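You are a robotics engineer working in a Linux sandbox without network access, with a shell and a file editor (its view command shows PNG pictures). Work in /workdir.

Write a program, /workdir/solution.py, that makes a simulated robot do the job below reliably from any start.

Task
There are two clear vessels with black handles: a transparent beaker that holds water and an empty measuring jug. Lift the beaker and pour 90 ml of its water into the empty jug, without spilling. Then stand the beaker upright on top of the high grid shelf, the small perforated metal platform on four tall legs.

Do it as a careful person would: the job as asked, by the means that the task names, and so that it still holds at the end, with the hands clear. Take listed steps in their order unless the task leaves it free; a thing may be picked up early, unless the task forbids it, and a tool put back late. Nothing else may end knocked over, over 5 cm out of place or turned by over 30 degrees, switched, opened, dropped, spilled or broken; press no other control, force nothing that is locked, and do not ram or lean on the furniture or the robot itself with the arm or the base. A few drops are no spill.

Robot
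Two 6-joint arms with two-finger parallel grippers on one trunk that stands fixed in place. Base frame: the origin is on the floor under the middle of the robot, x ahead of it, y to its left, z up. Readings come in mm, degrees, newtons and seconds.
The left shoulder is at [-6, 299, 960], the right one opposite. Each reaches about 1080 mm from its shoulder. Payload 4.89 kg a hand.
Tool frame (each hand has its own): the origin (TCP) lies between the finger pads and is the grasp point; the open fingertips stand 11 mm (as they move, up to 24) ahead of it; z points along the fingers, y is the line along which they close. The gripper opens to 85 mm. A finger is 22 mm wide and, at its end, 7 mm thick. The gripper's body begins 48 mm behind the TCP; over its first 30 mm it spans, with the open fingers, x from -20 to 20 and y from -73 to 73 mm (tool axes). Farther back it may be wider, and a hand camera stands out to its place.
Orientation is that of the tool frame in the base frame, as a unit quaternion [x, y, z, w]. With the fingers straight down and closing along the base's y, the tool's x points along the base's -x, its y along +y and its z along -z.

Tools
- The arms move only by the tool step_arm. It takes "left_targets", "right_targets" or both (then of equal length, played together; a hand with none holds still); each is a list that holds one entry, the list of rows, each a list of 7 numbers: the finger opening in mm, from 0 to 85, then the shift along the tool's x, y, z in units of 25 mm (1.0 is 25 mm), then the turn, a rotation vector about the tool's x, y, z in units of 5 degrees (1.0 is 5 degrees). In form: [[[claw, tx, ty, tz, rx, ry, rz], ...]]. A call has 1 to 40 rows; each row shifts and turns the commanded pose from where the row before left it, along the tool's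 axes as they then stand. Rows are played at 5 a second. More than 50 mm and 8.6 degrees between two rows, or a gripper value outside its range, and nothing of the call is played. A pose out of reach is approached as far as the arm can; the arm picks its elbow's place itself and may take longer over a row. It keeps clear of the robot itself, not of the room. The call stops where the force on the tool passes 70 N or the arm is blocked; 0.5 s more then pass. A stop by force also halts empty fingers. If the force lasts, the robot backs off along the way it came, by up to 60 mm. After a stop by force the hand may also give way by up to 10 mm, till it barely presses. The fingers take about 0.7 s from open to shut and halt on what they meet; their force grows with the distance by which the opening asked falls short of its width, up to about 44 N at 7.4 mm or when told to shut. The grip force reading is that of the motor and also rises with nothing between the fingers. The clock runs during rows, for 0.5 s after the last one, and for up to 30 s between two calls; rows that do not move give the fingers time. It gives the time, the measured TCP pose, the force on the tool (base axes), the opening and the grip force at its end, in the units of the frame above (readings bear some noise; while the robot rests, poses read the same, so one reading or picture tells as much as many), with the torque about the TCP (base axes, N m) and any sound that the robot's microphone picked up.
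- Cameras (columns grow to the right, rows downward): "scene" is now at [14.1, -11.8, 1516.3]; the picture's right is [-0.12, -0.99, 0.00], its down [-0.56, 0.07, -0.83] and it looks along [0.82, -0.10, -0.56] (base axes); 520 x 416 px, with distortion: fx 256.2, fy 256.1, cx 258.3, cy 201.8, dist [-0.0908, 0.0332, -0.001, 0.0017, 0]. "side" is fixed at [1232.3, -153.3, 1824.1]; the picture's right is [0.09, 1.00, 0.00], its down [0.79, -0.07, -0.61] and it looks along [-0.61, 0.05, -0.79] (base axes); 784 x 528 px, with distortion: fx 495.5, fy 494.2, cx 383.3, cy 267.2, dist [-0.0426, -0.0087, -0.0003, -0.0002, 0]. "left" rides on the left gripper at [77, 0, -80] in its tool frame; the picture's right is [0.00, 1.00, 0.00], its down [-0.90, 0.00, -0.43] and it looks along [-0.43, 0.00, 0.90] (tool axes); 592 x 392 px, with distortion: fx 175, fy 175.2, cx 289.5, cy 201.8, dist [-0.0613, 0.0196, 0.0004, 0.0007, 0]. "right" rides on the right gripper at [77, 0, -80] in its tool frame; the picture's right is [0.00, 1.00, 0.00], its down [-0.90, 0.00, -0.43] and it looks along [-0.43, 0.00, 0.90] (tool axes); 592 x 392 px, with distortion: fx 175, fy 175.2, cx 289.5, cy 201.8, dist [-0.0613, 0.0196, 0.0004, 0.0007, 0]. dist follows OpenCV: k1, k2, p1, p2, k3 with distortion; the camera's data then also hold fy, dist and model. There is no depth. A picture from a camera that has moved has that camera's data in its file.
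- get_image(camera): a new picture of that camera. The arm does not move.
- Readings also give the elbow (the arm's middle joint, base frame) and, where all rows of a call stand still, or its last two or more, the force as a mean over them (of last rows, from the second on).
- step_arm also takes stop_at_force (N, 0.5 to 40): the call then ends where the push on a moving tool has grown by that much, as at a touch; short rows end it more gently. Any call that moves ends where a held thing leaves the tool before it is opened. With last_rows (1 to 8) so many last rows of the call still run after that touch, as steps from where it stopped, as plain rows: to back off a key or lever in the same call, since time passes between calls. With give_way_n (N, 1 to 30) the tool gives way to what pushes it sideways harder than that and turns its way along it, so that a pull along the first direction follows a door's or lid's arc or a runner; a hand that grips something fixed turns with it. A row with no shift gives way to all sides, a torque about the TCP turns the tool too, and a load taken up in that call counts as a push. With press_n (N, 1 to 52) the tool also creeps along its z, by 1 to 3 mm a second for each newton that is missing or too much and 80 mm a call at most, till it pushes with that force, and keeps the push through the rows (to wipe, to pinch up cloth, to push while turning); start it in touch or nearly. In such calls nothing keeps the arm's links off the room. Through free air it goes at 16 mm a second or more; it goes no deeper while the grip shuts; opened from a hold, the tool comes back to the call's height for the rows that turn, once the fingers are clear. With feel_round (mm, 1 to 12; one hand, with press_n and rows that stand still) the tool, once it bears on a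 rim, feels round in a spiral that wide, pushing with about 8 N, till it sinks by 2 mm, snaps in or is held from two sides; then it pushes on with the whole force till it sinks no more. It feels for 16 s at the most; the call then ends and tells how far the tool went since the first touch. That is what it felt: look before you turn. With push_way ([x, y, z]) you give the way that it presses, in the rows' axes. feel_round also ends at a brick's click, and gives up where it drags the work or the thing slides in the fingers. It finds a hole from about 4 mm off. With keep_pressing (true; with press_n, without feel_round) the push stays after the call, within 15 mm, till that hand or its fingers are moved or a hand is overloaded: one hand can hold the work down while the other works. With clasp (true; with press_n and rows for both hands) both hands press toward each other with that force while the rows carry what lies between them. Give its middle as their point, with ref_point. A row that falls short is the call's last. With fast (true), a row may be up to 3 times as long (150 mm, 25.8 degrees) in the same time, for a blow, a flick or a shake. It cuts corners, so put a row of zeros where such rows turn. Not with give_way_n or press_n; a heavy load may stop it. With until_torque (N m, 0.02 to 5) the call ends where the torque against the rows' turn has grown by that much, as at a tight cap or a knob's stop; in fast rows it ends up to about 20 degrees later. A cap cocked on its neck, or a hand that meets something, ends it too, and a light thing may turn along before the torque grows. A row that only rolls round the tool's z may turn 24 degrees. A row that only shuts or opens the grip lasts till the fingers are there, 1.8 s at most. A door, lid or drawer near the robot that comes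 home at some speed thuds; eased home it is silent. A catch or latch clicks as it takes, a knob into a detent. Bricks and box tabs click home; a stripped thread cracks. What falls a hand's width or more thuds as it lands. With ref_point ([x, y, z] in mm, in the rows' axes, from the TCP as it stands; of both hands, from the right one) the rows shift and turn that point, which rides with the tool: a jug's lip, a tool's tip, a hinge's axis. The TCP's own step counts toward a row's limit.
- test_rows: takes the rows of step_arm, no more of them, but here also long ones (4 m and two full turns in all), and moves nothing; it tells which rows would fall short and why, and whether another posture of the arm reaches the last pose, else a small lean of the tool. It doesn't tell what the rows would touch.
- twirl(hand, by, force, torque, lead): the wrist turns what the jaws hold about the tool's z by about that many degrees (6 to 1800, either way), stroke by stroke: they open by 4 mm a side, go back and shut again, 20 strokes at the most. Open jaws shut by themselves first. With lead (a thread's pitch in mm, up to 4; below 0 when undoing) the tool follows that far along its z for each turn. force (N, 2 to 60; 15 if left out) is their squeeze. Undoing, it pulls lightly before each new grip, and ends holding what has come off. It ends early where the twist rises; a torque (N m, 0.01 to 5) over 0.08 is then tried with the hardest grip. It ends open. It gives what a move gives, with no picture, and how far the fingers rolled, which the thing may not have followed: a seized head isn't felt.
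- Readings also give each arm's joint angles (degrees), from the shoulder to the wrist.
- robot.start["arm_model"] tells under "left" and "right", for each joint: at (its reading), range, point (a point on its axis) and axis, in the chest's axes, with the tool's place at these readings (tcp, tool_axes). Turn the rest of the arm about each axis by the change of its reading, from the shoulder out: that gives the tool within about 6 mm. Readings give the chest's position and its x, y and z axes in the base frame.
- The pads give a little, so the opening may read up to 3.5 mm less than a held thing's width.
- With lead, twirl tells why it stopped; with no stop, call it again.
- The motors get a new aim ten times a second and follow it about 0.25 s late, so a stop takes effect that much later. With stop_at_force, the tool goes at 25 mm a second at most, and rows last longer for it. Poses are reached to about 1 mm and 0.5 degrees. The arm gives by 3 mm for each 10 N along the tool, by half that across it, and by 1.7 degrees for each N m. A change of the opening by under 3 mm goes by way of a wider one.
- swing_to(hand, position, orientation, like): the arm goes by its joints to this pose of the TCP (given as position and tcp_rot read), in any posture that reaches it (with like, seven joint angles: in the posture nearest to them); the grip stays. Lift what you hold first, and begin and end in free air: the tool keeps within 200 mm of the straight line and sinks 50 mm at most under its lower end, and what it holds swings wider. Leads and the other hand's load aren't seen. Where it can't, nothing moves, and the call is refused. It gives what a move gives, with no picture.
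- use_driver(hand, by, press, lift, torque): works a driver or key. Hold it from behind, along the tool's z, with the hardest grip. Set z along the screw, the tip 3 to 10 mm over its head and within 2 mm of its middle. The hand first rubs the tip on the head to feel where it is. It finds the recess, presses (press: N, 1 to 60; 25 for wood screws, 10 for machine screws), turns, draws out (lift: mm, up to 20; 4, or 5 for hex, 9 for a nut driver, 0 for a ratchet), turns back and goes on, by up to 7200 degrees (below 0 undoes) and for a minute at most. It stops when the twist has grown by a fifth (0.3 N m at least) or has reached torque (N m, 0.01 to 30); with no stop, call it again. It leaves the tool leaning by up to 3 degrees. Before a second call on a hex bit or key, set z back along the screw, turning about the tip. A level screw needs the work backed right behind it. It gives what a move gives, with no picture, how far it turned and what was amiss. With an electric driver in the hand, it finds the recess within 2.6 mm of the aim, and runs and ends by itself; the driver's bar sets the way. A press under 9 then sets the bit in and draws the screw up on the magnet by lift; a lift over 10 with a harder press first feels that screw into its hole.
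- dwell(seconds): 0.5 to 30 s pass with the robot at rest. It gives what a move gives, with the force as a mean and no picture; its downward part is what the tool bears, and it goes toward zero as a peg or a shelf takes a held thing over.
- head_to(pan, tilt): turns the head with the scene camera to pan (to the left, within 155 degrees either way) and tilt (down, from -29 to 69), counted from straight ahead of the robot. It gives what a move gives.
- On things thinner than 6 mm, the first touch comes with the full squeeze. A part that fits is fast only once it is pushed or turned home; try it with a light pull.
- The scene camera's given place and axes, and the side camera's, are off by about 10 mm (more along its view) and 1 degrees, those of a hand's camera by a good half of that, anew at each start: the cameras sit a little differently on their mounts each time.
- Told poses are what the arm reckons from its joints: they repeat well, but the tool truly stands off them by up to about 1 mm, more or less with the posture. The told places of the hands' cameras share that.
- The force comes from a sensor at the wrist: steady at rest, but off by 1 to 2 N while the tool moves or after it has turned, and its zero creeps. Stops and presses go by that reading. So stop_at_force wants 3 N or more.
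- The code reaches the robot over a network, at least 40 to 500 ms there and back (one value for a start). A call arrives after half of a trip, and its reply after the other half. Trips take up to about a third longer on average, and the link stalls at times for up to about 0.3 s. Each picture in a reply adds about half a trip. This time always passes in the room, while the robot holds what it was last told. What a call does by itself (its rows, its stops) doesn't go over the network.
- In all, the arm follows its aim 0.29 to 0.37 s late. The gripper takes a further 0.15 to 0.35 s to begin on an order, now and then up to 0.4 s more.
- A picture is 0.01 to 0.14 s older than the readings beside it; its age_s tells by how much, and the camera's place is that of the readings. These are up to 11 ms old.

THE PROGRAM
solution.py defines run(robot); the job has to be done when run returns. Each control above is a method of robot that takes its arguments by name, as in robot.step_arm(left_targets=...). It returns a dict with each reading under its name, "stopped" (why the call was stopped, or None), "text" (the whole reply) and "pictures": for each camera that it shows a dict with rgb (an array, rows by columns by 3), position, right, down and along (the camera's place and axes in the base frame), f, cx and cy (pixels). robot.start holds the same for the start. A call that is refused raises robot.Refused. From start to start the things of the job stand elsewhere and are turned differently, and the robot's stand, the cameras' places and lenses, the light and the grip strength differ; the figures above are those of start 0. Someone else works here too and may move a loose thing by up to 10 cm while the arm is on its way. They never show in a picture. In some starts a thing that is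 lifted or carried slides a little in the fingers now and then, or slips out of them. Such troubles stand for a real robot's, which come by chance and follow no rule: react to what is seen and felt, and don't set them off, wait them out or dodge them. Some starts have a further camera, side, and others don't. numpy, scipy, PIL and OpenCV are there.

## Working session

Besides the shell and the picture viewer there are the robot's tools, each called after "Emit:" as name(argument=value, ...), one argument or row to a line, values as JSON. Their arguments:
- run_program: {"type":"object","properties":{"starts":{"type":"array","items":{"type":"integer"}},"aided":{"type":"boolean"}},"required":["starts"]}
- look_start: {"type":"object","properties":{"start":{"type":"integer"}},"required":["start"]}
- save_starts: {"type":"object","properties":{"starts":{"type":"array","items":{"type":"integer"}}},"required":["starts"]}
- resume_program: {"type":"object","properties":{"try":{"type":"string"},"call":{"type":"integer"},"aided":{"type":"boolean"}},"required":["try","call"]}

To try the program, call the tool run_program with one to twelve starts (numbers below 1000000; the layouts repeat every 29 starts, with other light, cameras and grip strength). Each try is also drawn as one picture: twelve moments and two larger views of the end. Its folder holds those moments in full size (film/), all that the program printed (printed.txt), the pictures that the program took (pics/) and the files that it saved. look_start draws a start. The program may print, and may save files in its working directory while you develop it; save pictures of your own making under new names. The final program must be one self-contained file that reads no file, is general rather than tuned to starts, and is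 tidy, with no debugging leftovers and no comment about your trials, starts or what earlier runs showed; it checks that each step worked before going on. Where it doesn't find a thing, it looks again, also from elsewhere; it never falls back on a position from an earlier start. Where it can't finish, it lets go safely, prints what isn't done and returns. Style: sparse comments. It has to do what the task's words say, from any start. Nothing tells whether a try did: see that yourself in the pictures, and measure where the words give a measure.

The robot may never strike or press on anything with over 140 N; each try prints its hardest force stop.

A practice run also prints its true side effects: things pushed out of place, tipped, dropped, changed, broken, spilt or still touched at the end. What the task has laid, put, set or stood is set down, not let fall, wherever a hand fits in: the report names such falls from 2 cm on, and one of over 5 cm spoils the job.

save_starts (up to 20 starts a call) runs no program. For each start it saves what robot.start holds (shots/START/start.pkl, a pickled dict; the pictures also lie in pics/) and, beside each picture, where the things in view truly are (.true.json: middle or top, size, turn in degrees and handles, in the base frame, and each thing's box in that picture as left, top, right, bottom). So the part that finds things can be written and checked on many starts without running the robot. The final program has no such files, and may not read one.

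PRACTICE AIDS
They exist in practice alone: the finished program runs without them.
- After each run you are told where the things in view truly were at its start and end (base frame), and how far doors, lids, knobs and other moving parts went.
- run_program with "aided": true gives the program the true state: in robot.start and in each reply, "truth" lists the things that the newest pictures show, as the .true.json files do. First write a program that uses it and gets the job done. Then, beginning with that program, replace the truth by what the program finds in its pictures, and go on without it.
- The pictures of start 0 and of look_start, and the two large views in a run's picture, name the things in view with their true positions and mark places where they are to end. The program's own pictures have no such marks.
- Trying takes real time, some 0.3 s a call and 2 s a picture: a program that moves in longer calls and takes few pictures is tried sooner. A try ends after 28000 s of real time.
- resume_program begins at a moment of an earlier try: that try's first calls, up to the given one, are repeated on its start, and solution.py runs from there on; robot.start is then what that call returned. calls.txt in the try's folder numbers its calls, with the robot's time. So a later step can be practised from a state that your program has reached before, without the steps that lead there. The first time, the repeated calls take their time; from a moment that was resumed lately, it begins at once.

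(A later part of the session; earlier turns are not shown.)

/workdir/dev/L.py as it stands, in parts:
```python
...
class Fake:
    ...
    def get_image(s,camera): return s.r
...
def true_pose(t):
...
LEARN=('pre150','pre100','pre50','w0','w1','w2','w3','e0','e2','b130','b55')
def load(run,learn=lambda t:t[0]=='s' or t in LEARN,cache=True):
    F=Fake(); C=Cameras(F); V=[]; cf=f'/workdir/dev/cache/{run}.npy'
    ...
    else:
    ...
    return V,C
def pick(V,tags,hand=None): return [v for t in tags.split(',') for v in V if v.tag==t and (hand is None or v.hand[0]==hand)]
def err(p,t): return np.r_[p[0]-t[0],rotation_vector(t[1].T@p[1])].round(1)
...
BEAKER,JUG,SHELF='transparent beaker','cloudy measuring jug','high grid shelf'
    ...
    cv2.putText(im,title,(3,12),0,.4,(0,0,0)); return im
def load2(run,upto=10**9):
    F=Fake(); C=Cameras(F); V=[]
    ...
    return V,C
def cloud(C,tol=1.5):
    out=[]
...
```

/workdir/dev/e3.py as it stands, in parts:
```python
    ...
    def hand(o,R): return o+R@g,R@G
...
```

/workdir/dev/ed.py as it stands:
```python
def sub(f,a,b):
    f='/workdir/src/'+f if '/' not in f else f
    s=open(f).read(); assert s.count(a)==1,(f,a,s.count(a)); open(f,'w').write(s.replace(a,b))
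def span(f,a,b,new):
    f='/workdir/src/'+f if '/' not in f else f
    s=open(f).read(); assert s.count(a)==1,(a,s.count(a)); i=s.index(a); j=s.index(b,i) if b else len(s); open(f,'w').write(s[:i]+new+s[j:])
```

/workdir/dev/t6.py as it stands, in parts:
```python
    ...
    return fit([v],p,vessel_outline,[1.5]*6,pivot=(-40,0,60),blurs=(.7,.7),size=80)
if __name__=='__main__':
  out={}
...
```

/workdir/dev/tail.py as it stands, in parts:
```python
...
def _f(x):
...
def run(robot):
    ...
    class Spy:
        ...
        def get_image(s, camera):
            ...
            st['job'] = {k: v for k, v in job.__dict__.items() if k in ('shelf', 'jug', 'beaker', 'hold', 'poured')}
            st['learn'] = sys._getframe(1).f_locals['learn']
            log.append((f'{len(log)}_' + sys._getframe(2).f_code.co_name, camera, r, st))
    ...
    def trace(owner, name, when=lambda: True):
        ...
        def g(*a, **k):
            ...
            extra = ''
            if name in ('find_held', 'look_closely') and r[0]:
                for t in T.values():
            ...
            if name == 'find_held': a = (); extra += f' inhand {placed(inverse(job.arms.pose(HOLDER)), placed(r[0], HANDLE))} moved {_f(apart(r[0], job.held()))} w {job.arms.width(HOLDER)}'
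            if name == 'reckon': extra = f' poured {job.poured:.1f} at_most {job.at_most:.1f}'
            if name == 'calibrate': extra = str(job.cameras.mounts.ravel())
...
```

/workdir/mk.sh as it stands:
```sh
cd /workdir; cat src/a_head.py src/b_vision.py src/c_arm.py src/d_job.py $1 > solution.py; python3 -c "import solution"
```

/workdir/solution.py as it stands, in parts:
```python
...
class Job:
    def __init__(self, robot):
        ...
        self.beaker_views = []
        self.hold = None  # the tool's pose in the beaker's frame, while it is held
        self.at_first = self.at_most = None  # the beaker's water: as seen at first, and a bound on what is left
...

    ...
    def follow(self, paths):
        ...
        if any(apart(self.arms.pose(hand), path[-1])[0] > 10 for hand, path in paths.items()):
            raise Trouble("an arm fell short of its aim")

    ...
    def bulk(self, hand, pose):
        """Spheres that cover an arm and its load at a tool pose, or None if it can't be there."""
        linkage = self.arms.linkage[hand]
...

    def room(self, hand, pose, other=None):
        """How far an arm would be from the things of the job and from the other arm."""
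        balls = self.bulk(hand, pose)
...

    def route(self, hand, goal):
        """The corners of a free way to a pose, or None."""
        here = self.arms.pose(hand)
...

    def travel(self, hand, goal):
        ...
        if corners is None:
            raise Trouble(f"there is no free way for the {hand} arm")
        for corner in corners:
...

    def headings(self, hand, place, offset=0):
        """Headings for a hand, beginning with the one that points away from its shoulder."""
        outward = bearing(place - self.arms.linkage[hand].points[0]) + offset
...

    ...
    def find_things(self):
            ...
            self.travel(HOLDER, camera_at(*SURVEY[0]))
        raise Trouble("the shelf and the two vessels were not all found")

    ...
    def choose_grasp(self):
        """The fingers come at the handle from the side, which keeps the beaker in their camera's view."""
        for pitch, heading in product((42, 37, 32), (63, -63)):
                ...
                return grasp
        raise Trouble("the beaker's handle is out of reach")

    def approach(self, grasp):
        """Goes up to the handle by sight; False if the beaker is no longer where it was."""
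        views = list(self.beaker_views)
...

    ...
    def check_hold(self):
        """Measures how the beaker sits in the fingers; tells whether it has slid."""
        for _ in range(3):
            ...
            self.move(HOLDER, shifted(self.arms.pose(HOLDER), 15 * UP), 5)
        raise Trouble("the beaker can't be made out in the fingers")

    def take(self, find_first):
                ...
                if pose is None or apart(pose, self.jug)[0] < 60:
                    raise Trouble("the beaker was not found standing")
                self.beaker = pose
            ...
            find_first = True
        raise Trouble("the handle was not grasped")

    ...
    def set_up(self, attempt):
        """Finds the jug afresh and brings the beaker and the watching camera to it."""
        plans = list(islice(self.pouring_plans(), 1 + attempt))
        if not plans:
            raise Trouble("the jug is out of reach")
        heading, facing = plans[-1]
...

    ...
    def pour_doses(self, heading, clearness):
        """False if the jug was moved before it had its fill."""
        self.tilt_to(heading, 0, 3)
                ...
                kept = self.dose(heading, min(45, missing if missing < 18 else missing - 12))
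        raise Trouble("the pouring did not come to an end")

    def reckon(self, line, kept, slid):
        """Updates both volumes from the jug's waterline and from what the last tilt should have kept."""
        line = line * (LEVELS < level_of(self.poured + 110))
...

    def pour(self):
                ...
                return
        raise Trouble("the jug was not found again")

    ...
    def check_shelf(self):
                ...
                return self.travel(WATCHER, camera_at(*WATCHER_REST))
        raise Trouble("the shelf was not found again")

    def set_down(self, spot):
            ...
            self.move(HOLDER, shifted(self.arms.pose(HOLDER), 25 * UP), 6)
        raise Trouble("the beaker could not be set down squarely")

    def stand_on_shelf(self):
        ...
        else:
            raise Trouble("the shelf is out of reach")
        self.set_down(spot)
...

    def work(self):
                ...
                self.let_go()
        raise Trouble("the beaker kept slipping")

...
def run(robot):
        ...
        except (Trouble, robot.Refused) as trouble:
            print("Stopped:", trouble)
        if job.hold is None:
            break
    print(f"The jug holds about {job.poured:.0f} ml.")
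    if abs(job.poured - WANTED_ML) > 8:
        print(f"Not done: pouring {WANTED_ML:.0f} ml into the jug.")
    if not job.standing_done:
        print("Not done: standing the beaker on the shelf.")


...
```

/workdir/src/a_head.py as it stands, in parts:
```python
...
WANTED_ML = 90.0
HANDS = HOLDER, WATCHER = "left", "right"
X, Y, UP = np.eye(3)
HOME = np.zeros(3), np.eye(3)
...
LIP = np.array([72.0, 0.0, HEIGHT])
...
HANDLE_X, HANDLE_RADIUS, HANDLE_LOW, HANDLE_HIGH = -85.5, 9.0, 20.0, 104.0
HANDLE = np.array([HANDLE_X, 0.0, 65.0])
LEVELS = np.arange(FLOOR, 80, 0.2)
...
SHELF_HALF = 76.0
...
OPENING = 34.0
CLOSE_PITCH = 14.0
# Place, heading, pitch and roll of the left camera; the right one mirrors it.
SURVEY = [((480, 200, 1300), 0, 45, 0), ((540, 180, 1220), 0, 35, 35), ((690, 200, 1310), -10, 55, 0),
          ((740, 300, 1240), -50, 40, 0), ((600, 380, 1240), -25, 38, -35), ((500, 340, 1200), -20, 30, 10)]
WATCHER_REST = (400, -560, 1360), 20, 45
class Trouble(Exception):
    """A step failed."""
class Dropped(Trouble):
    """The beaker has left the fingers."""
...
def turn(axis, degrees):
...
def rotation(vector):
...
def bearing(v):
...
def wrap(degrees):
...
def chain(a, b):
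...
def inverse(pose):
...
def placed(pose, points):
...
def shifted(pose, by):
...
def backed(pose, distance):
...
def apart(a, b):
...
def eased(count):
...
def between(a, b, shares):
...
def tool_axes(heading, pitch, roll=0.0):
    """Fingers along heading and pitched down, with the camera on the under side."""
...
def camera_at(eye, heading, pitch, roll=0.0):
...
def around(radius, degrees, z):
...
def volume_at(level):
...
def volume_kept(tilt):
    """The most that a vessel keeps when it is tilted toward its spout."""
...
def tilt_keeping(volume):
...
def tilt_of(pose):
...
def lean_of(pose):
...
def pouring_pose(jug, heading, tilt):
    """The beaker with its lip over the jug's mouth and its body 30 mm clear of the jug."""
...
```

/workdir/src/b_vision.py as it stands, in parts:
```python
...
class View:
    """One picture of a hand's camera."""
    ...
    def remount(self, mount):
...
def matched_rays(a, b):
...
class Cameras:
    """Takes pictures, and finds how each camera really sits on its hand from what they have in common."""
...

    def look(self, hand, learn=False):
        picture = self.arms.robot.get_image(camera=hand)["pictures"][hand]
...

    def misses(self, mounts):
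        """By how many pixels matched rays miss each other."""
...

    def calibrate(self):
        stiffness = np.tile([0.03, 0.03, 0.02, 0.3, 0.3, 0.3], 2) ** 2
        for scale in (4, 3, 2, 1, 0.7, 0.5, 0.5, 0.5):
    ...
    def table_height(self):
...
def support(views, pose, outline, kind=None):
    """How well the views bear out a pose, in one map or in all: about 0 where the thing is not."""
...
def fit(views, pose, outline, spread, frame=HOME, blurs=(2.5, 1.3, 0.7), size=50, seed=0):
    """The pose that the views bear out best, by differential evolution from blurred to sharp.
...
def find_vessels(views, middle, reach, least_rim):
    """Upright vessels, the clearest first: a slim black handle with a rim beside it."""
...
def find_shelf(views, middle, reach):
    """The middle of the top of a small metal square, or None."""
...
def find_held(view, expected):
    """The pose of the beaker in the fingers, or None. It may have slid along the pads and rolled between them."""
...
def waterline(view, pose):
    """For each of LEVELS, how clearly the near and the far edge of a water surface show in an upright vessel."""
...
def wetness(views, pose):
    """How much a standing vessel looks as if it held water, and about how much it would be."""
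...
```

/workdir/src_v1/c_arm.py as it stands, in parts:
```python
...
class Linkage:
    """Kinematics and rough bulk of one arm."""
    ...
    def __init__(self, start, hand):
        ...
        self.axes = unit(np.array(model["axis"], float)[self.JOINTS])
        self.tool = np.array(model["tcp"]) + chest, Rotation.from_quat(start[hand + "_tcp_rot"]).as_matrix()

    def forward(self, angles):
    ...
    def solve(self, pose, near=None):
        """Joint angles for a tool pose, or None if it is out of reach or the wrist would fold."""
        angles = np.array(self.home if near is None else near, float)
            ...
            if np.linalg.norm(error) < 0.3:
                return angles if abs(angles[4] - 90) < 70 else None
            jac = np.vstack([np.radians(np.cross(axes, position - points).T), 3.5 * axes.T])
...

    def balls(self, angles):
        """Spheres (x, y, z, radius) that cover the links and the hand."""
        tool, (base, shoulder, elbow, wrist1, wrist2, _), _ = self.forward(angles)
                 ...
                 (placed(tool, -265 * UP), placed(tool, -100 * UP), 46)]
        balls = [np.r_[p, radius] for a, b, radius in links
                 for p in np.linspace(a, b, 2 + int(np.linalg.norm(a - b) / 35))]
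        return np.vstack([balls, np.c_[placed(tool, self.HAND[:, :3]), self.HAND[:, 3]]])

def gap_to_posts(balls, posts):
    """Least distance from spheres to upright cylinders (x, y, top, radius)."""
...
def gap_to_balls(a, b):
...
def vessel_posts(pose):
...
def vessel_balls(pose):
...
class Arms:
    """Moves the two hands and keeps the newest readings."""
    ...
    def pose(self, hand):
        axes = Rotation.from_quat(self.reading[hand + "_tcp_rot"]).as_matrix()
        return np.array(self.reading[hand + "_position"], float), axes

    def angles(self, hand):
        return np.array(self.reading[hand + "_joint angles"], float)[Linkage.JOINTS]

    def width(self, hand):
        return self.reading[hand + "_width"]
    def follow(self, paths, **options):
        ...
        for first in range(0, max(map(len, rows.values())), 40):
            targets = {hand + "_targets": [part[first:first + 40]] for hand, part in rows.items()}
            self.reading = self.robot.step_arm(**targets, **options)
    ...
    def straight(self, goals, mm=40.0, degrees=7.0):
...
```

```bash
cd /workdir/dev && python3 - <<'E'
from ed import *
sub('a_head.py','''CLOSE_PITCH = 14.0
''','''CLUTTER = 210.0  # how high other things on the bench may stand
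''')
sub('c_arm.py','''or None if it is out of reach or the wrist would fold."""''','''or None if it is out of reach or the wrist would fold flat."""''')
sub('c_arm.py','''return angles if abs(angles[4] - 90) < 70 else None''','''return angles if wrist_fold(angles) < 78 else None''')
sub('c_arm.py','''    def balls(self, angles):
        """Spheres (x, y, z, radius) that cover the links and the hand."""''','''    def balls(self, angles, from_wrist=False):
        """Spheres (x, y, z, radius) that cover the links and the hand."""''')
sub('c_arm.py','for a, b, radius in links\n','for a, b, radius in links[3 * from_wrist:]\n')
sub('c_arm.py','''def gap_to_posts(''','''def wrist_fold(angles):
    return np.inf if angles is None else abs(angles[4] - 90)


def gap_to_posts(''')
sub('c_arm.py','''    def width(self, hand):''','''    def angles_for(self, hand, pose):
        return self.linkage[hand].solve(pose, self.angles(hand))

    def width(self, hand):''')
E
cat > /workdir/src/d_job.py <<'E'
# ---------------------------------------------------------------- the job

class Job:
    def __init__(self, robot):
        self.arms = Arms(robot)
        self.cameras = Cameras(self.arms)
        self.table = self.shelf = self.jug = self.beaker = None
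        self.beaker_views = []
        self.hold = None  # the tool's pose in the beaker's frame, while it is held
        self.at_first = self.at_most = None  # the beaker's water: as seen at first, and a bound on what is left
        self.poured = 0.0
        self.pouring_done = self.standing_done = False

    # Moving

    def held(self):
        return chain(self.arms.pose(HOLDER), inverse(self.hold))

    def check_fingers(self):
        if self.hold is not None and self.arms.width(HOLDER) < 8:
            place, axes = self.held()
            over_shelf = np.linalg.norm((place - self.shelf[0])[:2]) < SHELF_HALF
            self.beaker = np.r_[place[:2], self.shelf[0][2] if over_shelf else self.table], axes
            self.hold = None
            raise Dropped("The beaker slipped out of the fingers.")

    def follow(self, paths):
        stopped = self.arms.follow(paths)
        self.check_fingers()
        if stopped:
            self.arms.wait(1.0)
            self.check_fingers()
            raise Trouble(stopped)
        if any(apart(self.arms.pose(hand), path[-1])[0] > 10 for hand, path in paths.items()):
            raise Trouble("an arm fell short of its aim")

    def move(self, hand, goal, *pace):
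        self.follow(self.arms.straight({hand: goal}, *pace))

    def raised(self, hand, pose):
        """A tool pose, lifted till the hand and the wrist are above the other things on the bench."""
        angles = self.arms.angles_for(hand, pose)
        if angles is None:
            return pose
        balls = self.arms.linkage[hand].balls(angles, from_wrist=True)
        return shifted(pose, max(0, self.table + CLUTTER - (balls[:, 2] - balls[:, 3]).min()) * UP)

    def bulk(self, hand, pose):
        """Spheres that cover an arm and its load at a tool pose, or None if it can't be there."""
        angles = self.arms.angles_for(hand, pose)
        if angles is None:
            return None
        load = [vessel_balls(chain(pose, inverse(self.hold)))] if hand == HOLDER and self.hold is not None else []
        return np.vstack([self.arms.linkage[hand].balls(angles)] + load)

    def room(self, hand, pose, other=None):
        """How far an arm would be from the things of the job and from the other arm."""
        balls = self.bulk(hand, pose)
        if balls is None:
            return -np.inf
        if other is None:
            name = HANDS[1 - HANDS.index(hand)]
            other = self.arms.linkage[name].balls(self.arms.angles(name))
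            if name == HOLDER and self.hold is not None:
                other = np.vstack([other, vessel_balls(self.held())])
        standing = [vessel for vessel in (self.jug, self.beaker if self.hold is None else None) if vessel]
        posts = sum(map(vessel_posts, standing), [np.r_[self.shelf[0], 1.42 * SHELF_HALF]])
        return min(gap_to_posts(balls, posts), gap_to_balls(balls, other))

    def route(self, hand, goal):
        """The corners of a free way to a pose, or None."""
        here = self.arms.pose(hand)
        needed = min(15, self.room(hand, here) - 3, max(5, self.room(hand, goal) - 3))
        top = max(here[0][2], goal[0][2])
        for height in (None, top, top + 80):
            corners = [shifted(pose, (height - pose[0][2]) * UP) for pose in (here, goal) if height] + [goal]
            if all(self.room(hand, pose) > needed for a, b in zip([here] + corners, corners)
                   for pose in between(a, b, np.linspace(1, 0, 2 + int(apart(a, b)[0] / 50), endpoint=False))):
                return corners
        return None

    def travel(self, hand, goal):
        corners = self.route(hand, goal)
        if corners is None:
            raise Trouble(f"there is no free way for the {hand} arm")
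        for corner in corners:
            self.move(hand, corner, *((22, 4) if hand == HOLDER and self.hold is not None else ()))

    def rest_watcher(self):
        self.travel(WATCHER, camera_at(*WATCHER_REST))

    def headings(self, hand, place, offset=0):
        """Headings for a hand, beginning with the one that points away from its shoulder."""
        outward = bearing(place - self.arms.linkage[hand].points[0]) + offset
        return outward + np.array(sorted(range(-70, 71, 10), key=abs))

    # Looking

    def survey(self, shift):
        views = []
        for place, heading, pitch, roll in SURVEY:
            place = np.add(place, shift)
            self.follow(self.arms.straight({"left": camera_at(place, heading, pitch, roll),
                                            "right": camera_at(place * [1, -1, 1], -heading, pitch, -roll)}))
            views += [self.cameras.look(hand) for hand in HANDS]
        self.cameras.calibrate(views)
        return views

    def look_from(self, hand, place, heading, pitch, offsets):
        """Views from those of some offsets that the hand can get to."""
        views = []
        for offset in offsets:
            pose = self.raised(hand, camera_at(place + turn(UP, heading) @ offset, heading, pitch))
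            if self.route(hand, pose):
                self.travel(hand, pose)
                views.append(self.cameras.look(hand))
        return views

    def look_closely(self, hand, place, heading):
        """Finds a vessel near a place; gives its pose or None, and the views."""
        offsets = (-250, 0, 280), (-200, 80, 210), (-200, -80, 210), (-150, 0, 220)
        views = self.look_from(hand, place, heading, 18, offsets)
        if len(views) < 3:
            return None, views
        if self.beaker is None:
            self.cameras.calibrate(views)
        for pose in find_vessels(views, place + HANDLE[2] * UP, (200, 200, 90), 0.1):
            pose = fit(views, pose, vessel_outline, (3, 3, 3, 0, 0, 3))
            each = [support([view], pose, vessel_outline) for view in views]
            if min(each) > 0.08 and np.mean(each) > 0.12 and np.linalg.norm(pose[0] - place) < 180:
                return pose, views
        return None, views

    def locate(self, place):
        for heading in self.headings(HOLDER, place, -10)[[0, 5, 6]]:
            pose, views = self.look_closely(HOLDER, place, heading)
            if pose:
                return pose, views
        return None, []

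    def find_things(self):
        for shift in ((0, 0, 0), (60, 40, 40), (-20, 120, 10)):
            views = self.survey(shift)
            self.table = self.cameras.table_height()
            middle = np.array([775, 0, self.table])
            self.shelf = find_shelf(views, middle + 200 * UP, (375, 700, 100))
            if self.shelf is None:
                continue
            self.rest_watcher()
            found = []
            for guess in find_vessels(views, middle + 80 * UP, (375, 700, 110), 0.01)[:4]:
                pose, close = self.locate(placed(guess, HANDLE_X / 3 * X))
                if pose and all(apart(pose, other)[0] > 80 for _, _, other, _ in found):
                    found.append((*wetness(close, pose), pose, close))
                if len(found) == 2:
                    dry, wet = sorted(found, key=lambda item: item[0])
                    self.jug = dry[2]
                    sureness, self.at_first, self.beaker, self.beaker_views = wet
                    self.at_most = max(self.at_first, WANTED_ML) + (15 if sureness > 0.6 else 90)
                    return
            self.travel(HOLDER, camera_at(*SURVEY[0]))
        raise Trouble("the shelf and the two vessels were not all found")

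    def find_beaker(self):
        pose, self.beaker_views = self.locate(self.beaker[0])
        if pose is None or apart(pose, self.jug)[0] < 60:
            raise Trouble("the beaker was not found standing")
        self.beaker = pose

    # Taking the beaker

    def choose_grasp(self):
        """The fingers come at the handle from the side, which keeps the beaker in their camera's view."""
        for pitch, heading in product((42, 37, 32), (63, -63)):
            grasp = backed((HANDLE, tool_axes(heading, pitch)), 5)
            pose = chain(self.beaker, grasp)
            sweep = [self.bulk(HOLDER, stage) for stage in (backed(pose, 160), pose, shifted(pose, 50 * UP))]
            if all(balls is not None and gap_to_posts(balls, vessel_posts(self.jug)) > 5 for balls in sweep):
                return grasp
        raise Trouble("the beaker's handle is out of reach")

    def approach(self, grasp):
        """Goes up to the handle by sight; False if the beaker is no longer where it was."""
        views = list(self.beaker_views)
        self.travel(HOLDER, shifted(backed(chain(self.beaker, grasp), 150), 30 * UP))
        for distance in (100, 50, 0):
            views.append(self.cameras.look(HOLDER))
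            pose = fit(views, self.beaker, vessel_outline, (4, 4, 4, 0, 0, 4))
            if support(views[-1:], pose, handle_outline) < 0.15:
                return False
            self.beaker = pose
            if distance:
                self.move(HOLDER, backed(chain(pose, grasp), distance), 15)
        return not self.arms.follow(self.arms.straight({HOLDER: chain(self.beaker, grasp)}, 5), stop_at_force=6)

    def let_go(self):
        """Opens, and sinks a little as it leaves, since the bridge of the handle is over one finger."""
        self.arms.grip(HOLDER, 28)
        self.hold = None
        clear = shifted(backed(self.arms.pose(HOLDER), 50), -8 * UP)
        self.move(HOLDER, clear, 7)
        self.arms.opening[HOLDER] = OPENING
        self.move(HOLDER, shifted(clear, around(-80, bearing(clear[1][:, 2]), 80)), 25)

    def check_hold(self):
        """Measures how the beaker sits in the fingers; tells whether it has slid."""
        for _ in range(3):
            self.check_fingers()
            view = self.cameras.look(HOLDER)
            pose = find_held(view, self.held())
            if pose:
                moved = np.array(apart(pose, self.held()))
                if (moved > (2, 1)).any():
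                    self.hold = chain(inverse(pose), view.tool)
                return (moved > (4, 2.5)).any()
            self.move(HOLDER, shifted(self.arms.pose(HOLDER), 15 * UP), 5)
        raise Trouble("the beaker can't be made out in the fingers")

    def take(self):
        for _ in range(4):
            if self.approach(self.choose_grasp()):
                self.arms.grip(HOLDER, 0)
                if abs(self.arms.width(HOLDER) - 2 * HANDLE_RADIUS) < 4:
                    self.hold = chain(inverse(self.beaker), self.arms.pose(HOLDER))
                    return
            self.let_go()
            self.find_beaker()
        raise Trouble("the handle was not grasped")

    def carrying_tool(self, upright):
        """The beaker is carried leaning a little, since its weight then twists it less in the fingers."""
        position, axes = chain(upright, self.hold)
        return self.raised(HOLDER, (position, axes @ turn(Y, 15)))

    def lift(self):
        inward = bearing(self.arms.linkage[HOLDER].points[0] - self.beaker[0])
        self.move(HOLDER, shifted(self.arms.pose(HOLDER), around(4, inward, 60)), 8)
        self.check_hold()
        self.move(HOLDER, shifted(self.arms.pose(HOLDER), around(25, inward, 45)), 10)
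        self.move(HOLDER, self.carrying_tool(shifted(self.beaker, around(140, inward, 170))), 14, 2.5)
        self.check_hold()

    # Pouring

    def pouring_tool(self, heading, tilt):
        return self.raised(HOLDER, chain(pouring_pose(self.jug, heading, tilt), self.hold))

    def waiting_tool(self, heading):
        return self.carrying_tool((self.jug[0] + around(-175, heading, 200), turn(UP, heading)))

    def watching_tool(self, facing):
        return camera_at(self.jug[0] + around(-195, facing, 150), facing, 14)

    def pouring_plans(self):
        """Headings for the spout and for the watching camera that both arms can manage, the easiest first."""
        def stages(heading):
            return [self.waiting_tool(heading)] + [self.pouring_tool(heading, tilt) for tilt in (20, 45, 70)]

        def fold(heading):
            return max(wrist_fold(self.arms.angles_for(HOLDER, pose)) for pose in stages(heading))

        for heading in sorted(self.headings(HOLDER, self.jug[0], -1.3 * bearing(self.hold[1][:, 2])), key=fold):
            sweep = [self.bulk(HOLDER, pose) for pose in stages(heading)]
            if all(balls is not None for balls in sweep):
                for facing in self.headings(WATCHER, self.jug[0], 10):
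                    handle_aside = abs(wrap(facing - bearing(self.jug[1][:, 0]))) > 30
                    if handle_aside and self.room(WATCHER, self.watching_tool(facing), np.vstack(sweep)) > 18:
                        yield heading, facing

    def set_up(self):
        """Finds the jug afresh and brings the beaker and the watching camera to it."""
        misses = 0
        for _ in range(6):
            plans = list(islice(self.pouring_plans(), 1 + 2 * misses))
            if not plans:
                raise Trouble("the jug is out of reach")
            heading, facing = plans[-1]
            self.travel(HOLDER, self.waiting_tool(heading))
            self.check_hold()
            pose, views = self.look_closely(WATCHER, self.jug[0], facing)
            if pose and apart(pose, self.jug)[0] < 20:
                self.jug = pose
                self.travel(WATCHER, self.watching_tool(facing))
                views.append(self.cameras.look(WATCHER))
                self.jug = fit(views, pose, vessel_outline, (2, 2, 2, 0, 0, 2), blurs=(0.7, 0.7))
                clearness = support(views[-1:], self.jug, vessel_outline)
                if clearness > 0.12:
                    return heading, clearness
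            if pose is None or apart(pose, self.jug)[0] < 20:
                misses += 1
            self.jug = pose or self.jug
            self.rest_watcher()
        raise Trouble("the jug was not found again")

    def tilt_to(self, heading, tilt, rate):
        """Tilts about the lip; what is out of place is mended on the way."""
        now = tilt_of(self.held())
        off = chain(inverse(self.pouring_tool(heading, now)), self.arms.pose(HOLDER))
        shares = eased(3 + int(max(abs(tilt - now) / rate, *np.divide(apart(off, HOME), (8, 2)))))
        self.follow({HOLDER: [chain(self.pouring_tool(heading, now + share * (tilt - now)), rest)
                              for share, rest in zip(shares, between(off, HOME, shares))]})

    def dose(self, heading, amount):
        """Tilts till that much runs out, and back; gives how much the beaker should have kept."""
        aim = tilt_keeping(self.at_most - amount)
        self.tilt_to(heading, aim, 1.8)
        self.arms.wait(3.0)
        kept = min(self.at_most, volume_kept(tilt_of(self.held())))
        self.tilt_to(heading, aim - 8, 3)
        self.arms.wait(1.0)
        return kept

    def reckon(self, line, kept, slid):
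        """Updates both volumes from the jug's waterline and from what the last tilt should have kept."""
        before = self.poured
        if kept is not None:
            self.poured += max(0, (self.at_most if before else self.at_first) - kept)
        belief = line - 0.003 * np.abs(volume_at(LEVELS) - self.poured)
        if belief.max() > 0.3:
            self.poured = volume_at(LEVELS[belief.argmax()])
        if kept is not None:
            self.at_most = self.at_most - (self.poured - before) if slid else kept

    def pour_doses(self, heading, clearness):
        """False if the jug was moved before it had its fill."""
        kept = None
        self.tilt_to(heading, min(20, tilt_keeping(self.at_most) - 8), 3)
        for _ in range(40):
            slid = self.check_hold()
            view = self.cameras.look(WATCHER)
            in_place = support([view], self.jug, vessel_outline) > 0.6 * clearness
            self.reckon(waterline(view, self.jug) * in_place, kept, slid)
            kept, missing = None, WANTED_ML - self.poured
            tilt, ready = tilt_of(self.held()), tilt_keeping(self.at_most) - 8
            if not in_place or missing < 3.5 or self.at_most < 3:
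                self.tilt_to(heading, min(20, tilt), 3)
                return in_place
            if slid:
                self.tilt_to(heading, min(tilt, ready), 3)
            elif tilt < ready - 6:
                self.tilt_to(heading, min(tilt + 30, ready), 3)
            else:
                kept = self.dose(heading, min(55, missing + 1 if missing < 20 else missing - 10))
        raise Trouble("the pouring did not come to an end")

    def pour(self):
        for _ in range(4):
            heading, clearness = self.set_up()
            self.pouring_done = self.pour_doses(heading, clearness)
            self.move(HOLDER, self.waiting_tool(heading), 15, 3)
            if self.pouring_done:
                return
            self.rest_watcher()
        raise Trouble("the jug did not stay in its place")

    # Setting down

    def check_shelf(self):
        for side in (60, 120):
            views = self.look_from(WATCHER, self.shelf[0], 0, 45, ((-150, side, 260), (-90, 0, 230), (-150, -side, 260)))
            shelf = find_shelf(views, self.shelf[0], (200, 200, 40)) if len(views) > 1 else None
            self.rest_watcher()
            if shelf:
                self.shelf = shelf
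                return
        raise Trouble("the shelf was not found again")

    def shelf_spot(self):
        for heading in self.headings(HOLDER, self.shelf[0], -10) - bearing(self.hold[1][:, 2]):
            spot = self.shelf[0], turn(UP, heading)
            stages = chain(spot, self.hold), self.carrying_tool(shifted(spot, 70 * UP))
            if all(self.bulk(HOLDER, stage) is not None for stage in stages):
                return spot
        raise Trouble("the shelf is out of reach")

    def lower(self, spot):
        """Goes down slowly; True if the beaker came to bear at the height of the spot."""
        below = chain(shifted(spot, -12 * UP), self.hold)
        down = between(self.arms.pose(HOLDER), below, np.linspace(0, 1, 32)[1:] ** 0.7)
        return self.arms.follow({HOLDER: down}, stop_at_force=4) and self.held()[0][2] - spot[0][2] < 7

    def set_down(self, spot):
        self.travel(HOLDER, self.carrying_tool(shifted(spot, 70 * UP)))
        for _ in range(5):
            self.check_hold()
            self.move(HOLDER, chain(shifted(spot, 25 * UP), self.hold), 8, 2)
            if self.check_hold():
                continue
            bearing_on = self.lower(spot)
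            self.check_hold()
            if bearing_on and abs(self.held()[0][2] - spot[0][2]) < 10 and lean_of(self.held()) < 6:
                self.beaker = self.held()
                return self.let_go()
            self.move(HOLDER, shifted(self.arms.pose(HOLDER), 25 * UP), 6)
        raise Trouble("the beaker could not be set down squarely")

    def work(self):
        self.find_things()
        for _ in range(4):
            try:
                self.take()
                self.lift()
                if not self.pouring_done:
                    self.pour()
                    self.check_shelf()
                self.check_hold()
                self.set_down(self.shelf_spot())
            except Dropped as trouble:
                print(trouble)
                self.let_go()
                self.rest_watcher()
            self.find_beaker()
            if self.pouring_done and (np.abs(placed(inverse(self.shelf), self.beaker[0])) < (35, 35, 12)).all():
                self.standing_done = True
                return
        raise Trouble("the beaker kept slipping")

    def put_back(self):
        """Rights the beaker and stands it, by touch, where it was taken from."""
        position, axes = self.held()
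        self.move(HOLDER, self.carrying_tool((position + 40 * UP, turn(UP, bearing(axes[:, 1]) - 90))), 10, 3)
        self.rest_watcher()
        self.travel(HOLDER, chain(shifted(self.beaker, 60 * UP), self.hold))
        self.lower(self.beaker)
        self.let_go()


def run(robot):
    job = Job(robot)
    for step in (job.work, job.put_back):
        try:
            step()
        except (Trouble, robot.Refused) as trouble:
            print("Stopped:", trouble)
        if job.hold is None:
            break
    print(f"The jug holds about {job.poured:.0f} ml.")
    if abs(job.poured - WANTED_ML) > 8:
        print(f"Not done: pouring {WANTED_ML:.0f} ml into the jug.")
    if not job.standing_done:
        print("Not done: standing the beaker on the shelf.")
E
cd /workdir/dev && python3 - <<'E'
from ed import *
span('b_vision.py','    def look(self, hand, learn','    def misses','''    def look(self, hand):
        picture = self.arms.robot.get_image(camera=hand)["pictures"][hand]
        view = View(picture, hand, self.arms.pose(hand), self.arms.width(hand))
        view.remount(self.mounts[HANDS.index(hand)])
        return view

''')
sub('b_vision.py','''    def calibrate(self):
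''','''    def calibrate(self, new_views):
        for view in new_views:
            self.pairs += [(view, old, *matched_rays(view, old)) for old in self.views
                           if view.pose[1][:, 2] @ old.pose[1][:, 2] > 0.4 and 20 < apart(view.pose, old.pose)[0] < 500]
            self.views.append(view)
''')
span('/workdir/dev/L.py','def load(run','def pick','''def load(run):
    F=Fake(); C=Cameras(F); V=[]; C.mounts=np.load(f'/workdir/dev/cache/{run}.npy')
    for tag,cam,r,st in pickle.load(open(f'/workdir/runs/{run}/log.pkl','rb')):
        F.r,F.st=r,st; v=C.look(cam); v.tag=tag; v.st=st; v.truth={t['name']:t for t in r.get('truth',[])}; V.append(v)
    return V,C
''')
span('/workdir/dev/L.py','def load2(run','def cloud','''def load2(run):
    F=Fake(); C=Cameras(F); V=[]
    for tag,cam,r,st in pickle.load(open(f'/workdir/runs/{run}/log.pkl','rb')):
        F.r,F.st=r,st; v=C.look(cam); v.tag=tag; v.st=st; v.job=st['job']; v.truth={t['name']:t for t in r.get('truth',[])}; V.append(v)
    if 'mounts' in st: C.mounts=st['mounts']
    else: C.calibrate([v for v in V if v.job['beaker'] is None])
    for v in V: v.remount(C.mounts[HANDS.index(v.hand)])
    return V,C
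''')
sub('/workdir/dev/tail.py',"st['learn'] = sys._getframe(1).f_locals['learn']","st['mounts'] = job.cameras.mounts.copy()")
span('/workdir/dev/tail.py',"            if name in ('find_held', 'look_closely')","            if name == 'reckon'",'''            p = r if name == 'find_held' else r[0] if name == 'look_closely' else None
            if p:
                for t in T.values():
                    if t['name'] in ('transparent beaker', 'cloudy measuring jug'):
                        e = placed(p, [-12, 0, 55]) - t['centre']
                        if np.linalg.norm(e) < 80: extra = f" ERR {e} yaw {t['yaw']} tilt {t['tilt']}"
            if name == 'look_closely' and p: extra += ' ' + _f([support([v], p, vessel_outline) for v in r[1]])
            if name == 'find_held' and p:
                h = chain(inverse(p), a[0].tool); z = h[1][:, 2]
                extra += f' red {support(a[:1], p, vessel_outline, "red"):.2f} tcp {turn(UP, -bearing(z)) @ (h[0] - HANDLE_X * X)} psi {bearing(z):.0f} pitch {-np.degrees(np.arcsin(z[2])):.1f} moved {_f(apart(p, job.held()))} w {job.arms.width(HOLDER)}'; a = ()
''')
E
cat > ksim.py <<'E'
# kinematic rehearsal of the planning with perfect sight
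import common, traceback, L
from L import *
import io, contextlib
def sim(s,seed,slide,move,verbose=False,fail=None):
    rng=np.random.default_rng(seed); st,T=common.load(s); off=T[BEAKER]['centre'][1]+131
    W=dict(jug=true_pose(T[JUG]),beaker=true_pose(T[BEAKER]),shelf=(np.array([631,-352+off,1041.]),np.eye(3)),hold=None,water=150.,t=0,n=0)
    lk={h:Linkage(st,h) for h in HANDS}; q={h:lk[h].home.copy() for h in HANDS}; wid=dict(left=85,right=85); M={}
    def note(k,v):
        if v<M.get(k,(1e9,))[0]: M[k]=(round(float(v)),[f.name for f in traceback.extract_stack() if 'd_job' in f.filename and f.name not in('follow','move','travel')][-1])
    def beaker(): return chain(lk['left'].forward(q['left'])[0],inverse(W['hold'])) if W['hold'] else W['beaker']
    def reading():
        r={'stopped':None,'t':W['t']}
        for h in HANDS:
            p=lk[h].forward(q[h])[0]; r[h+'_position']=p[0]; r[h+'_tcp_rot']=Rotation.from_matrix(p[1]).as_quat(); r[h+'_width']=wid[h]; r[h+'_joint angles']=np.insert(q[h],2,0)
        return r
    class R:
        start=st
        class Refused(Exception): pass
        def dwell(s,seconds): W['t']+=seconds; return reading()
        def step_arm(s,stop_at_force=None,**k):
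            rows={h:k[h+'_targets'][0] for h in HANDS if h+'_targets' in k}; P={h:lk[h].forward(q[h])[0] for h in rows}; W['t']+=1
            for i in range(len(next(iter(rows.values())))):
                W['t']+=.2
                for h in rows:
                    r=np.array(rows[h][i]); assert np.linalg.norm(r[1:4])<2 and np.linalg.norm(r[4:])<1.72
                    P[h]=chain(P[h],(r[1:4]*25,rotation(r[4:]*5))); a=lk[h].solve(P[h],q[h])
                    if a is not None: note('rate',-np.abs(a-q[h]).max()); q[h]=a
                    else: note('short',-apart(P[h],lk[h].forward(q[h])[0])[0])
                    note('fold',90-wrist_fold(q[h])); note('elbow',q[h][2])
                    if h=='left' and r[0]==0 and not W['hold']: W['hold']=chain(inverse(W['beaker']),P[h])
                    if h=='left' and r[0]>0 and W['hold']: W['beaker']=beaker(); W['hold']=None
                    wid[h]=max(r[0],17.6)
                B={h:lk[h].balls(q[h]) for h in HANDS}
                note('shelf',gap_to_posts(np.vstack(list(B.values())),[np.r_[W['shelf'][0],100]]))
                if W['hold']:
                    B['left']=np.vstack([B['left'],vessel_balls(beaker())]); t=tilt_of(beaker())
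                    if t>30 and volume_kept(t)<W['water']: W['water']=volume_kept(t); note('lip',970-placed(beaker(),LIP)[2])
                A=np.vstack(list(B.values()))
                note('arms',gap_to_balls(*B.values())); note('jug',gap_to_posts(A,vessel_posts(W['jug'])))
                for lo,hi in (((645,540+off,900),(765,1400,1050)),((545,570+off,860),(800,800,990)),((520,850+off,900),(700,950+off,1090))):
                    note('conv',(np.linalg.norm(A[:,:3]-np.clip(A[:,:3],lo,hi),axis=1)-A[:,3]).min())
                if stop_at_force and W['hold'] and beaker()[0][2]<(1041 if beaker()[0][2]>1000 else 891): return {**reading(),'stopped':'touch'}
            return reading()
    class V: pass
    def look(self,hand): v=V(); v.tool=self.arms.pose(hand); v.hand=hand; return v
    def fv(views,middle,reach,least):
        if move and views[0].hand=='right' and not W.get('moved'):
            W['moved']=1
            while True:
                p=W['jug'][0]+around(rng.uniform(50,100),rng.uniform(0,360),0)
                if p[0]>570 and p[1]-off<330: break
            W['jug']=p,W['jug'][1]@turn(UP,rng.uniform(-25,25))
        return sorted([W['jug'],W['beaker']],key=lambda p:np.linalg.norm(p[0]-middle)*(least>.05))
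    def fh(view,e):
        W['n']+=1
        if slide and W['n'] in slide:
            G=HANDLE+20*UP,turn(UP,bearing(W['hold'][1][:,2])); d,p,y=slide[W['n']]
            W['hold']=chain(inverse(chain(chain(G,(-d*UP,turn(Y,p)@turn(UP,y))),inverse(G))),W['hold'])
        return None if fail and W['n']>=fail else beaker()
    Cameras.look=look; Cameras.calibrate=lambda s,v:None; Cameras.table_height=lambda s:868.
    L.find_vessels=fv; L.find_held=fh; L.find_shelf=lambda *a:W['shelf']; L.fit=lambda v,p,*a,**k:p; L.support=lambda *a:.3
    L.wetness=lambda v,p:(.8,150) if p is W['beaker'] else (.1,0); L.waterline=lambda v,p:.7*np.exp(-(volume_at(LEVELS)-150+W['water'])**2/50)*(W['water']<140)
    o=io.StringIO()
    with contextlib.redirect_stdout(o): run(R())
    print(s,W['jug'][0][:2].round(),f"{W['t']:.0f}s",' '.join(f'{k} {v[0]}'+(f'({v[1][:7]})' if k not in('lip',) else '') for k,v in sorted(M.items())),'|',o.getvalue().replace('\n',' ').replace('The jug holds about',''),flush=True)
SL={'0':None,'1':{1:(18,12,-12),3:(0,4,0),5:(3,6,-5)},'2':{4:(20,15,-15),7:(5,12,-5),10:(0,8,0)},'3':{1:(20,28,0)}}
if __name__=='__main__':
    for s in eval(sys.argv[1]): sim(s%29,s,SL[sys.argv[2]],int(sys.argv[3]),fail=int(sys.argv[4]) if len(sys.argv)>4 else None)
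E
export OMP_NUM_THREADS=1 OPENBLAS_NUM_THREADS=1; time (python3 ksim.py 'range(29)' 0 0 > o0 2>&1 & python3 ksim.py 'range(29)' 1 1 > o1 2>&1; wait); cat o0 o1
```

```text
0 [718. 203.] 190s arms 59(tilt_to) conv 59(set_dow) elbow 11(lift) fold 61(look_fr) jug 26(tilt_to) lip -51 rate -13(survey) shelf 47(let_go) |  90 ml. 
1 [655. 300.] 192s arms 61(tilt_to) conv 58(set_dow) elbow 30(survey) fold 57(look_fr) jug 25(tilt_to) lip -45 rate -13(survey) shelf 47(let_go) |  90 ml. 
2 [636. 292.] 192s arms 48(tilt_to) conv 60(set_up) elbow 30(survey) fold 55(look_fr) jug 26(tilt_to) lip -48 rate -13(survey) shelf 47(let_go) |  90 ml. 
3 [750. 274.] 192s arms 59(tilt_to) conv 39(rest_wa) elbow 22(set_dow) fold 61(approac) jug 24(tilt_to) lip -42 rate -13(survey) shelf 47(let_go) |  90 ml. 
4 [716. 280.] 190s arms 60(tilt_to) conv 65(rest_wa) elbow 30(survey) fold 59(approac) jug 24(tilt_to) lip -42 rate -13(survey) shelf 47(let_go) |  90 ml. 
5 [696. 177.] 188s arms 65(tilt_to) conv 68(pour) elbow 11(lift) fold 61(look_fr) jug 21(tilt_to) lip -57 rate -13(survey) shelf 47(let_go) |  90 ml. 
6 [771. 221.] 189s arms 61(tilt_to) conv 72(pour) elbow 22(set_dow) fold 61(approac) jug 24(tilt_to) lip -52 rate -13(survey) shelf 47(let_go) |  90 ml. 
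7 [703. 327.] 193s arms 59(tilt_to) conv 36(rest_wa) elbow 30(survey) fold 57(look_fr) jug 24(tilt_to) lip -42 rate -13(survey) shelf 47(let_go) |  90 ml. 
8 [737. 232.] 190s arms 63(tilt_to) conv 66(set_up) elbow 22(set_dow) fold 61(look_fr) jug 21(tilt_to) lip -57 rate -13(survey) shelf 47(let_go) |  90 ml. 
9 [745. 232.] 190s arms 63(tilt_to) conv 68(rest_wa) elbow 22(set_dow) fold 61(approac) jug 19(tilt_to) lip -59 rate -13(survey) shelf 47(let_go) |  90 ml. 
10 [624. 241.] 191s arms 63(tilt_to) conv 62(rest_wa) elbow 22(set_dow) fold 54(look_fr) jug 24(tilt_to) lip -42 rate -13(survey) shelf 47(let_go) |  90 ml. 
11 [682. 146.] 187s arms 62(tilt_to) conv 77(pour) elbow 12(lift) fold 59(look_fr) jug 24(tilt_to) lip -42 rate -13(survey) shelf 47(let_go) |  90 ml. 
12 [750. 241.] 190s arms 60(tilt_to) conv 63(pour) elbow 22(set_dow) fold 61(approac) jug 24(tilt_to) lip -42 rate -13(survey) shelf 47(let_go) |  90 ml. 
13 [788. 219.] 189s arms 67(tilt_to) conv 70(pour) elbow 22(set_dow) fold 60(set_up) jug 17(tilt_to) lip -62 rate -13(survey) shelf 47(let_go) |  90 ml. 
14 [740. 260.] 191s arms 60(tilt_to) conv 52(set_up) elbow 22(set_dow) fold 60(look_fr) jug 24(tilt_to) lip -42 rate -13(survey) shelf 47(let_go) |  90 ml. 
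15 [691. 158.] 188s arms 62(tilt_to) conv 73(pour) elbow 12(lift) fold 59(look_fr) jug 24(tilt_to) lip -42 rate -13(survey) shelf 47(let_go) |  90 ml. 
16 [666. 272.] 190s arms 66(tilt_to) conv 69(set_up) elbow 30(survey) fold 57(look_fr) jug 17(tilt_to) lip -62 rate -13(survey) shelf 47(let_go) |  90 ml. 
17 [604. 161.] 188s arms 67(tilt_to) conv 84(set_up) elbow 12(lift) fold 56(look_fr) jug 20(tilt_to) lip -58 rate -13(survey) shelf 47(let_go) |  90 ml. 
18 [698. 164.] 188s arms 62(tilt_to) conv 71(pour) elbow 12(lift) fold 61(look_fr) jug 24(tilt_to) lip -42 rate -13(survey) shelf 47(let_go) |  90 ml. 
19 [763. 231.] 190s arms 62(tilt_to) conv 69(pour) elbow 22(set_dow) fold 61(approac) jug 23(tilt_to) lip -54 rate -13(survey) shelf 47(let_go) |  90 ml. 
20 [748. 264.] 191s arms 60(tilt_to) conv 49(rest_wa) elbow 22(set_dow) fold 60(look_fr) jug 24(tilt_to) lip -42 rate -13(survey) shelf 47(let_go) |  90 ml. 
21 [719. 222.] 189s arms 63(tilt_to) conv 70(set_up) elbow 21(set_dow) fold 60(look_fr) jug 22(tilt_to) lip -55 rate -13(survey) shelf 47(let_go) |  90 ml. 
22 [773. 235.] 190s arms 59(tilt_to) conv 66(pour) elbow 22(set_dow) fold 61(approac) jug 24(tilt_to) lip -42 rate -13(survey) shelf 47(let_go) |  90 ml. 
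23 [764. 182.] 189s arms 60(tilt_to) conv 65(pour) elbow 12(lift) fold 62(look_fr) jug 24(tilt_to) lip -42 rate -13(survey) shelf 47(let_go) |  90 ml. 
24 [789. 269.] 190s arms 67(tilt_to) conv 71(pour) elbow 30(survey) fold 59(approac) jug 17(tilt_to) lip -62 rate -13(survey) shelf 47(let_go) |  90 ml. 
25 [758. 223.] 189s arms 60(tilt_to) conv 69(pour) elbow 22(set_dow) fold 61(approac) jug 24(tilt_to) lip -42 rate -13(survey) shelf 47(let_go) |  90 ml. 
26 [685. 222.] 189s arms 62(tilt_to) conv 71(rest_wa) elbow 22(set_dow) fold 60(look_fr) jug 24(tilt_to) lip -42 rate -13(survey) shelf 47(let_go) |  90 ml. 
27 [724. 278.] 192s arms 60(tilt_to) conv 35(rest_wa) elbow 22(set_dow) fold 59(look_fr) jug 24(tilt_to) lip -42 rate -13(survey) shelf 47(let_go) |  90 ml. 
28 [592. 236.] 191s arms 68(tilt_to) conv 64(set_up) elbow 22(set_dow) fold 53(look_fr) jug 17(tilt_to) lip -63 rate -13(survey) shelf 47(let_go) |  90 ml. 
0 [770. 208.] 217s arms 71(tilt_to) conv 52(pour) elbow 11(lift) fold 58(let_go) jug 28(tilt_to) lip -76 rate -13(survey) shelf 40(let_go) |  90 ml. 
1 [727. 277.] 219s arms 68(tilt_to) conv 65(look_fr) elbow 30(survey) fold 55(let_go) jug 28(tilt_to) lip -76 rate -13(survey) shelf 40(let_go) |  90 ml. 
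2 [617. 352.] 221s arms 63(tilt_to) conv 67(set_up) elbow 30(survey) fold 52(pour) jug 31(pour) lip -76 rate -13(survey) shelf 40(let_go) |  90 ml. 
3 [754. 328.] 221s arms 67(tilt_to) conv 2(set_up) elbow 29(lift) fold 56(let_go) jug 33(pour) lip -75 rate -13(survey) shelf 40(let_go) |  90 ml. 
4 [619. 273.] 219s arms 70(tilt_to) conv 81(set_up) elbow 30(survey) fold 54(set_up) jug 28(pour) lip -76 rate -13(survey) shelf 40(let_go) |  90 ml. 
5 [728.  93.] 214s arms 72(tilt_to) conv 74(set_up) elbow 11(lift) fold 58(let_go) jug 22(tilt_to) lip -76 rate -13(survey) shelf 38(set_up) |  90 ml. 
6 [729. 285.] 219s arms 68(tilt_to) conv 38(set_up) elbow 29(lift) fold 56(let_go) jug 28(pour) lip -76 rate -13(survey) shelf 40(let_go) |  90 ml. 
7 [768. 279.] 221s arms 70(tilt_to) conv 40(rest_wa) elbow 30(survey) fold 55(let_go) jug 31(pour) lip -76 rate -13(survey) shelf 40(let_go) |  90 ml. 
8 [803. 227.] 218s arms 70(tilt_to) conv 60(pour) elbow 29(lift) fold 56(let_go) jug 18(tilt_to) lip -76 rate -13(survey) shelf 40(let_go) |  90 ml. 
9 [723. 323.] 220s arms 68(tilt_to) conv 5(set_up) elbow 29(lift) fold 56(let_go) jug 28(pour) lip -76 rate -13(survey) shelf 40(let_go) |  90 ml. 
10 [678. 315.] 221s arms 68(tilt_to) conv 16(set_up) elbow 29(lift) fold 54(look_fr) jug 33(pour) lip -76 rate -13(survey) shelf 40(let_go) |  90 ml. 
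11 [626. 146.] 214s arms 71(tilt_to) conv 81(rest_wa) elbow 12(lift) fold 58(let_go) jug 33(pour) lip -76 rate -13(survey) shelf 40(let_go) |  90 ml. 
12 [809. 220.] 217s arms 70(tilt_to) conv 62(pour) elbow 29(lift) fold 56(let_go) jug 33(pour) lip -76 rate -13(survey) shelf 40(let_go) |  90 ml. 
13 [846. 146.] 216s arms 67(tilt_to) conv 76(set_up) elbow 29(lift) fold 56(let_go) jug 18(tilt_to) lip -76 rate -13(survey) shelf 40(let_go) |  90 ml. 
14 [794. 195.] 218s arms 71(tilt_to) conv 54(rest_wa) elbow 29(lift) fold 56(let_go) jug 28(set_up) lip -76 rate -13(survey) shelf 40(let_go) |  90 ml. 
15 [725.  81.] 213s arms 72(tilt_to) conv 77(set_up) elbow 12(lift) fold 58(let_go) jug 33(pour) lip -76 rate -13(survey) shelf 36(set_up) |  90 ml. 
16 [595. 305.] 220s arms 70(tilt_to) conv 81(set_up) elbow 30(survey) fold 51(set_dow) jug 28(pour) lip -76 rate -13(survey) shelf 40(let_go) |  90 ml. 
17 [653. 239.] 218s arms 70(tilt_to) conv 34(set_up) elbow 12(lift) fold 55(set_up) jug 19(tilt_to) lip -76 rate -13(survey) shelf 40(let_go) |  90 ml. 
18 [684.  96.] 212s arms 73(tilt_to) conv 76(rest_wa) elbow 12(lift) fold 57(tilt_to) jug 32(pour) lip -76 rate -13(survey) shelf 40(let_go) |  90 ml. 
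19 [826. 199.] 217s arms 70(tilt_to) conv 71(pour) elbow 29(lift) fold 56(let_go) jug 18(tilt_to) lip -76 rate -13(survey) shelf 40(let_go) |  90 ml. 
20 [686. 279.] 220s arms 69(tilt_to) conv 43(set_up) elbow 29(lift) fold 56(let_go) jug 33(pour) lip -76 rate -13(survey) shelf 40(let_go) |  90 ml. 
21 [649. 167.] 215s arms 70(tilt_to) conv 77(rest_wa) elbow 29(lift) fold 56(let_go) jug 22(tilt_to) lip -75 rate -13(survey) shelf 40(let_go) |  90 ml. 
22 [795. 299.] 220s arms 70(tilt_to) conv 19(set_up) elbow 29(lift) fold 56(let_go) jug 20(tilt_to) lip -76 rate -13(survey) shelf 40(let_go) |  90 ml. 
23 [710. 116.] 214s arms 72(tilt_to) conv 73(set_up) elbow 12(lift) fold 57(set_up) jug 26(tilt_to) lip -77 rate -13(survey) shelf 40(let_go) |  90 ml. 
24 [734. 307.] 220s arms 68(tilt_to) conv 67(set_up) elbow 30(survey) fold 55(let_go) jug 22(tilt_to) lip -76 rate -13(survey) shelf 40(let_go) |  90 ml. 
25 [816. 223.] 217s arms 70(tilt_to) conv 61(pour) elbow 29(lift) fold 56(let_go) jug 33(pour) lip -76 rate -13(survey) shelf 40(let_go) |  90 ml. 
26 [692. 297.] 219s arms 68(tilt_to) conv 27(set_up) elbow 29(lift) fold 56(let_go) jug 33(pour) lip -76 rate -13(survey) shelf 40(let_go) |  90 ml. 
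27 [699. 328.] 221s arms 68(tilt_to) conv 2(set_up) elbow 29(lift) fold 56(let_go) jug 33(pour) lip -76 rate -13(survey) shelf 40(let_go) |  90 ml. 
28 [662. 175.] 218s arms 70(tilt_to) conv 93(set_up) elbow 29(lift) fold 53(look_fr) jug 18(tilt_to) lip -76 rate -13(survey) shelf 40(let_go) |  90 ml. 
real	1m32.073s
user	2m41.908s
sys	0m0.271s
```

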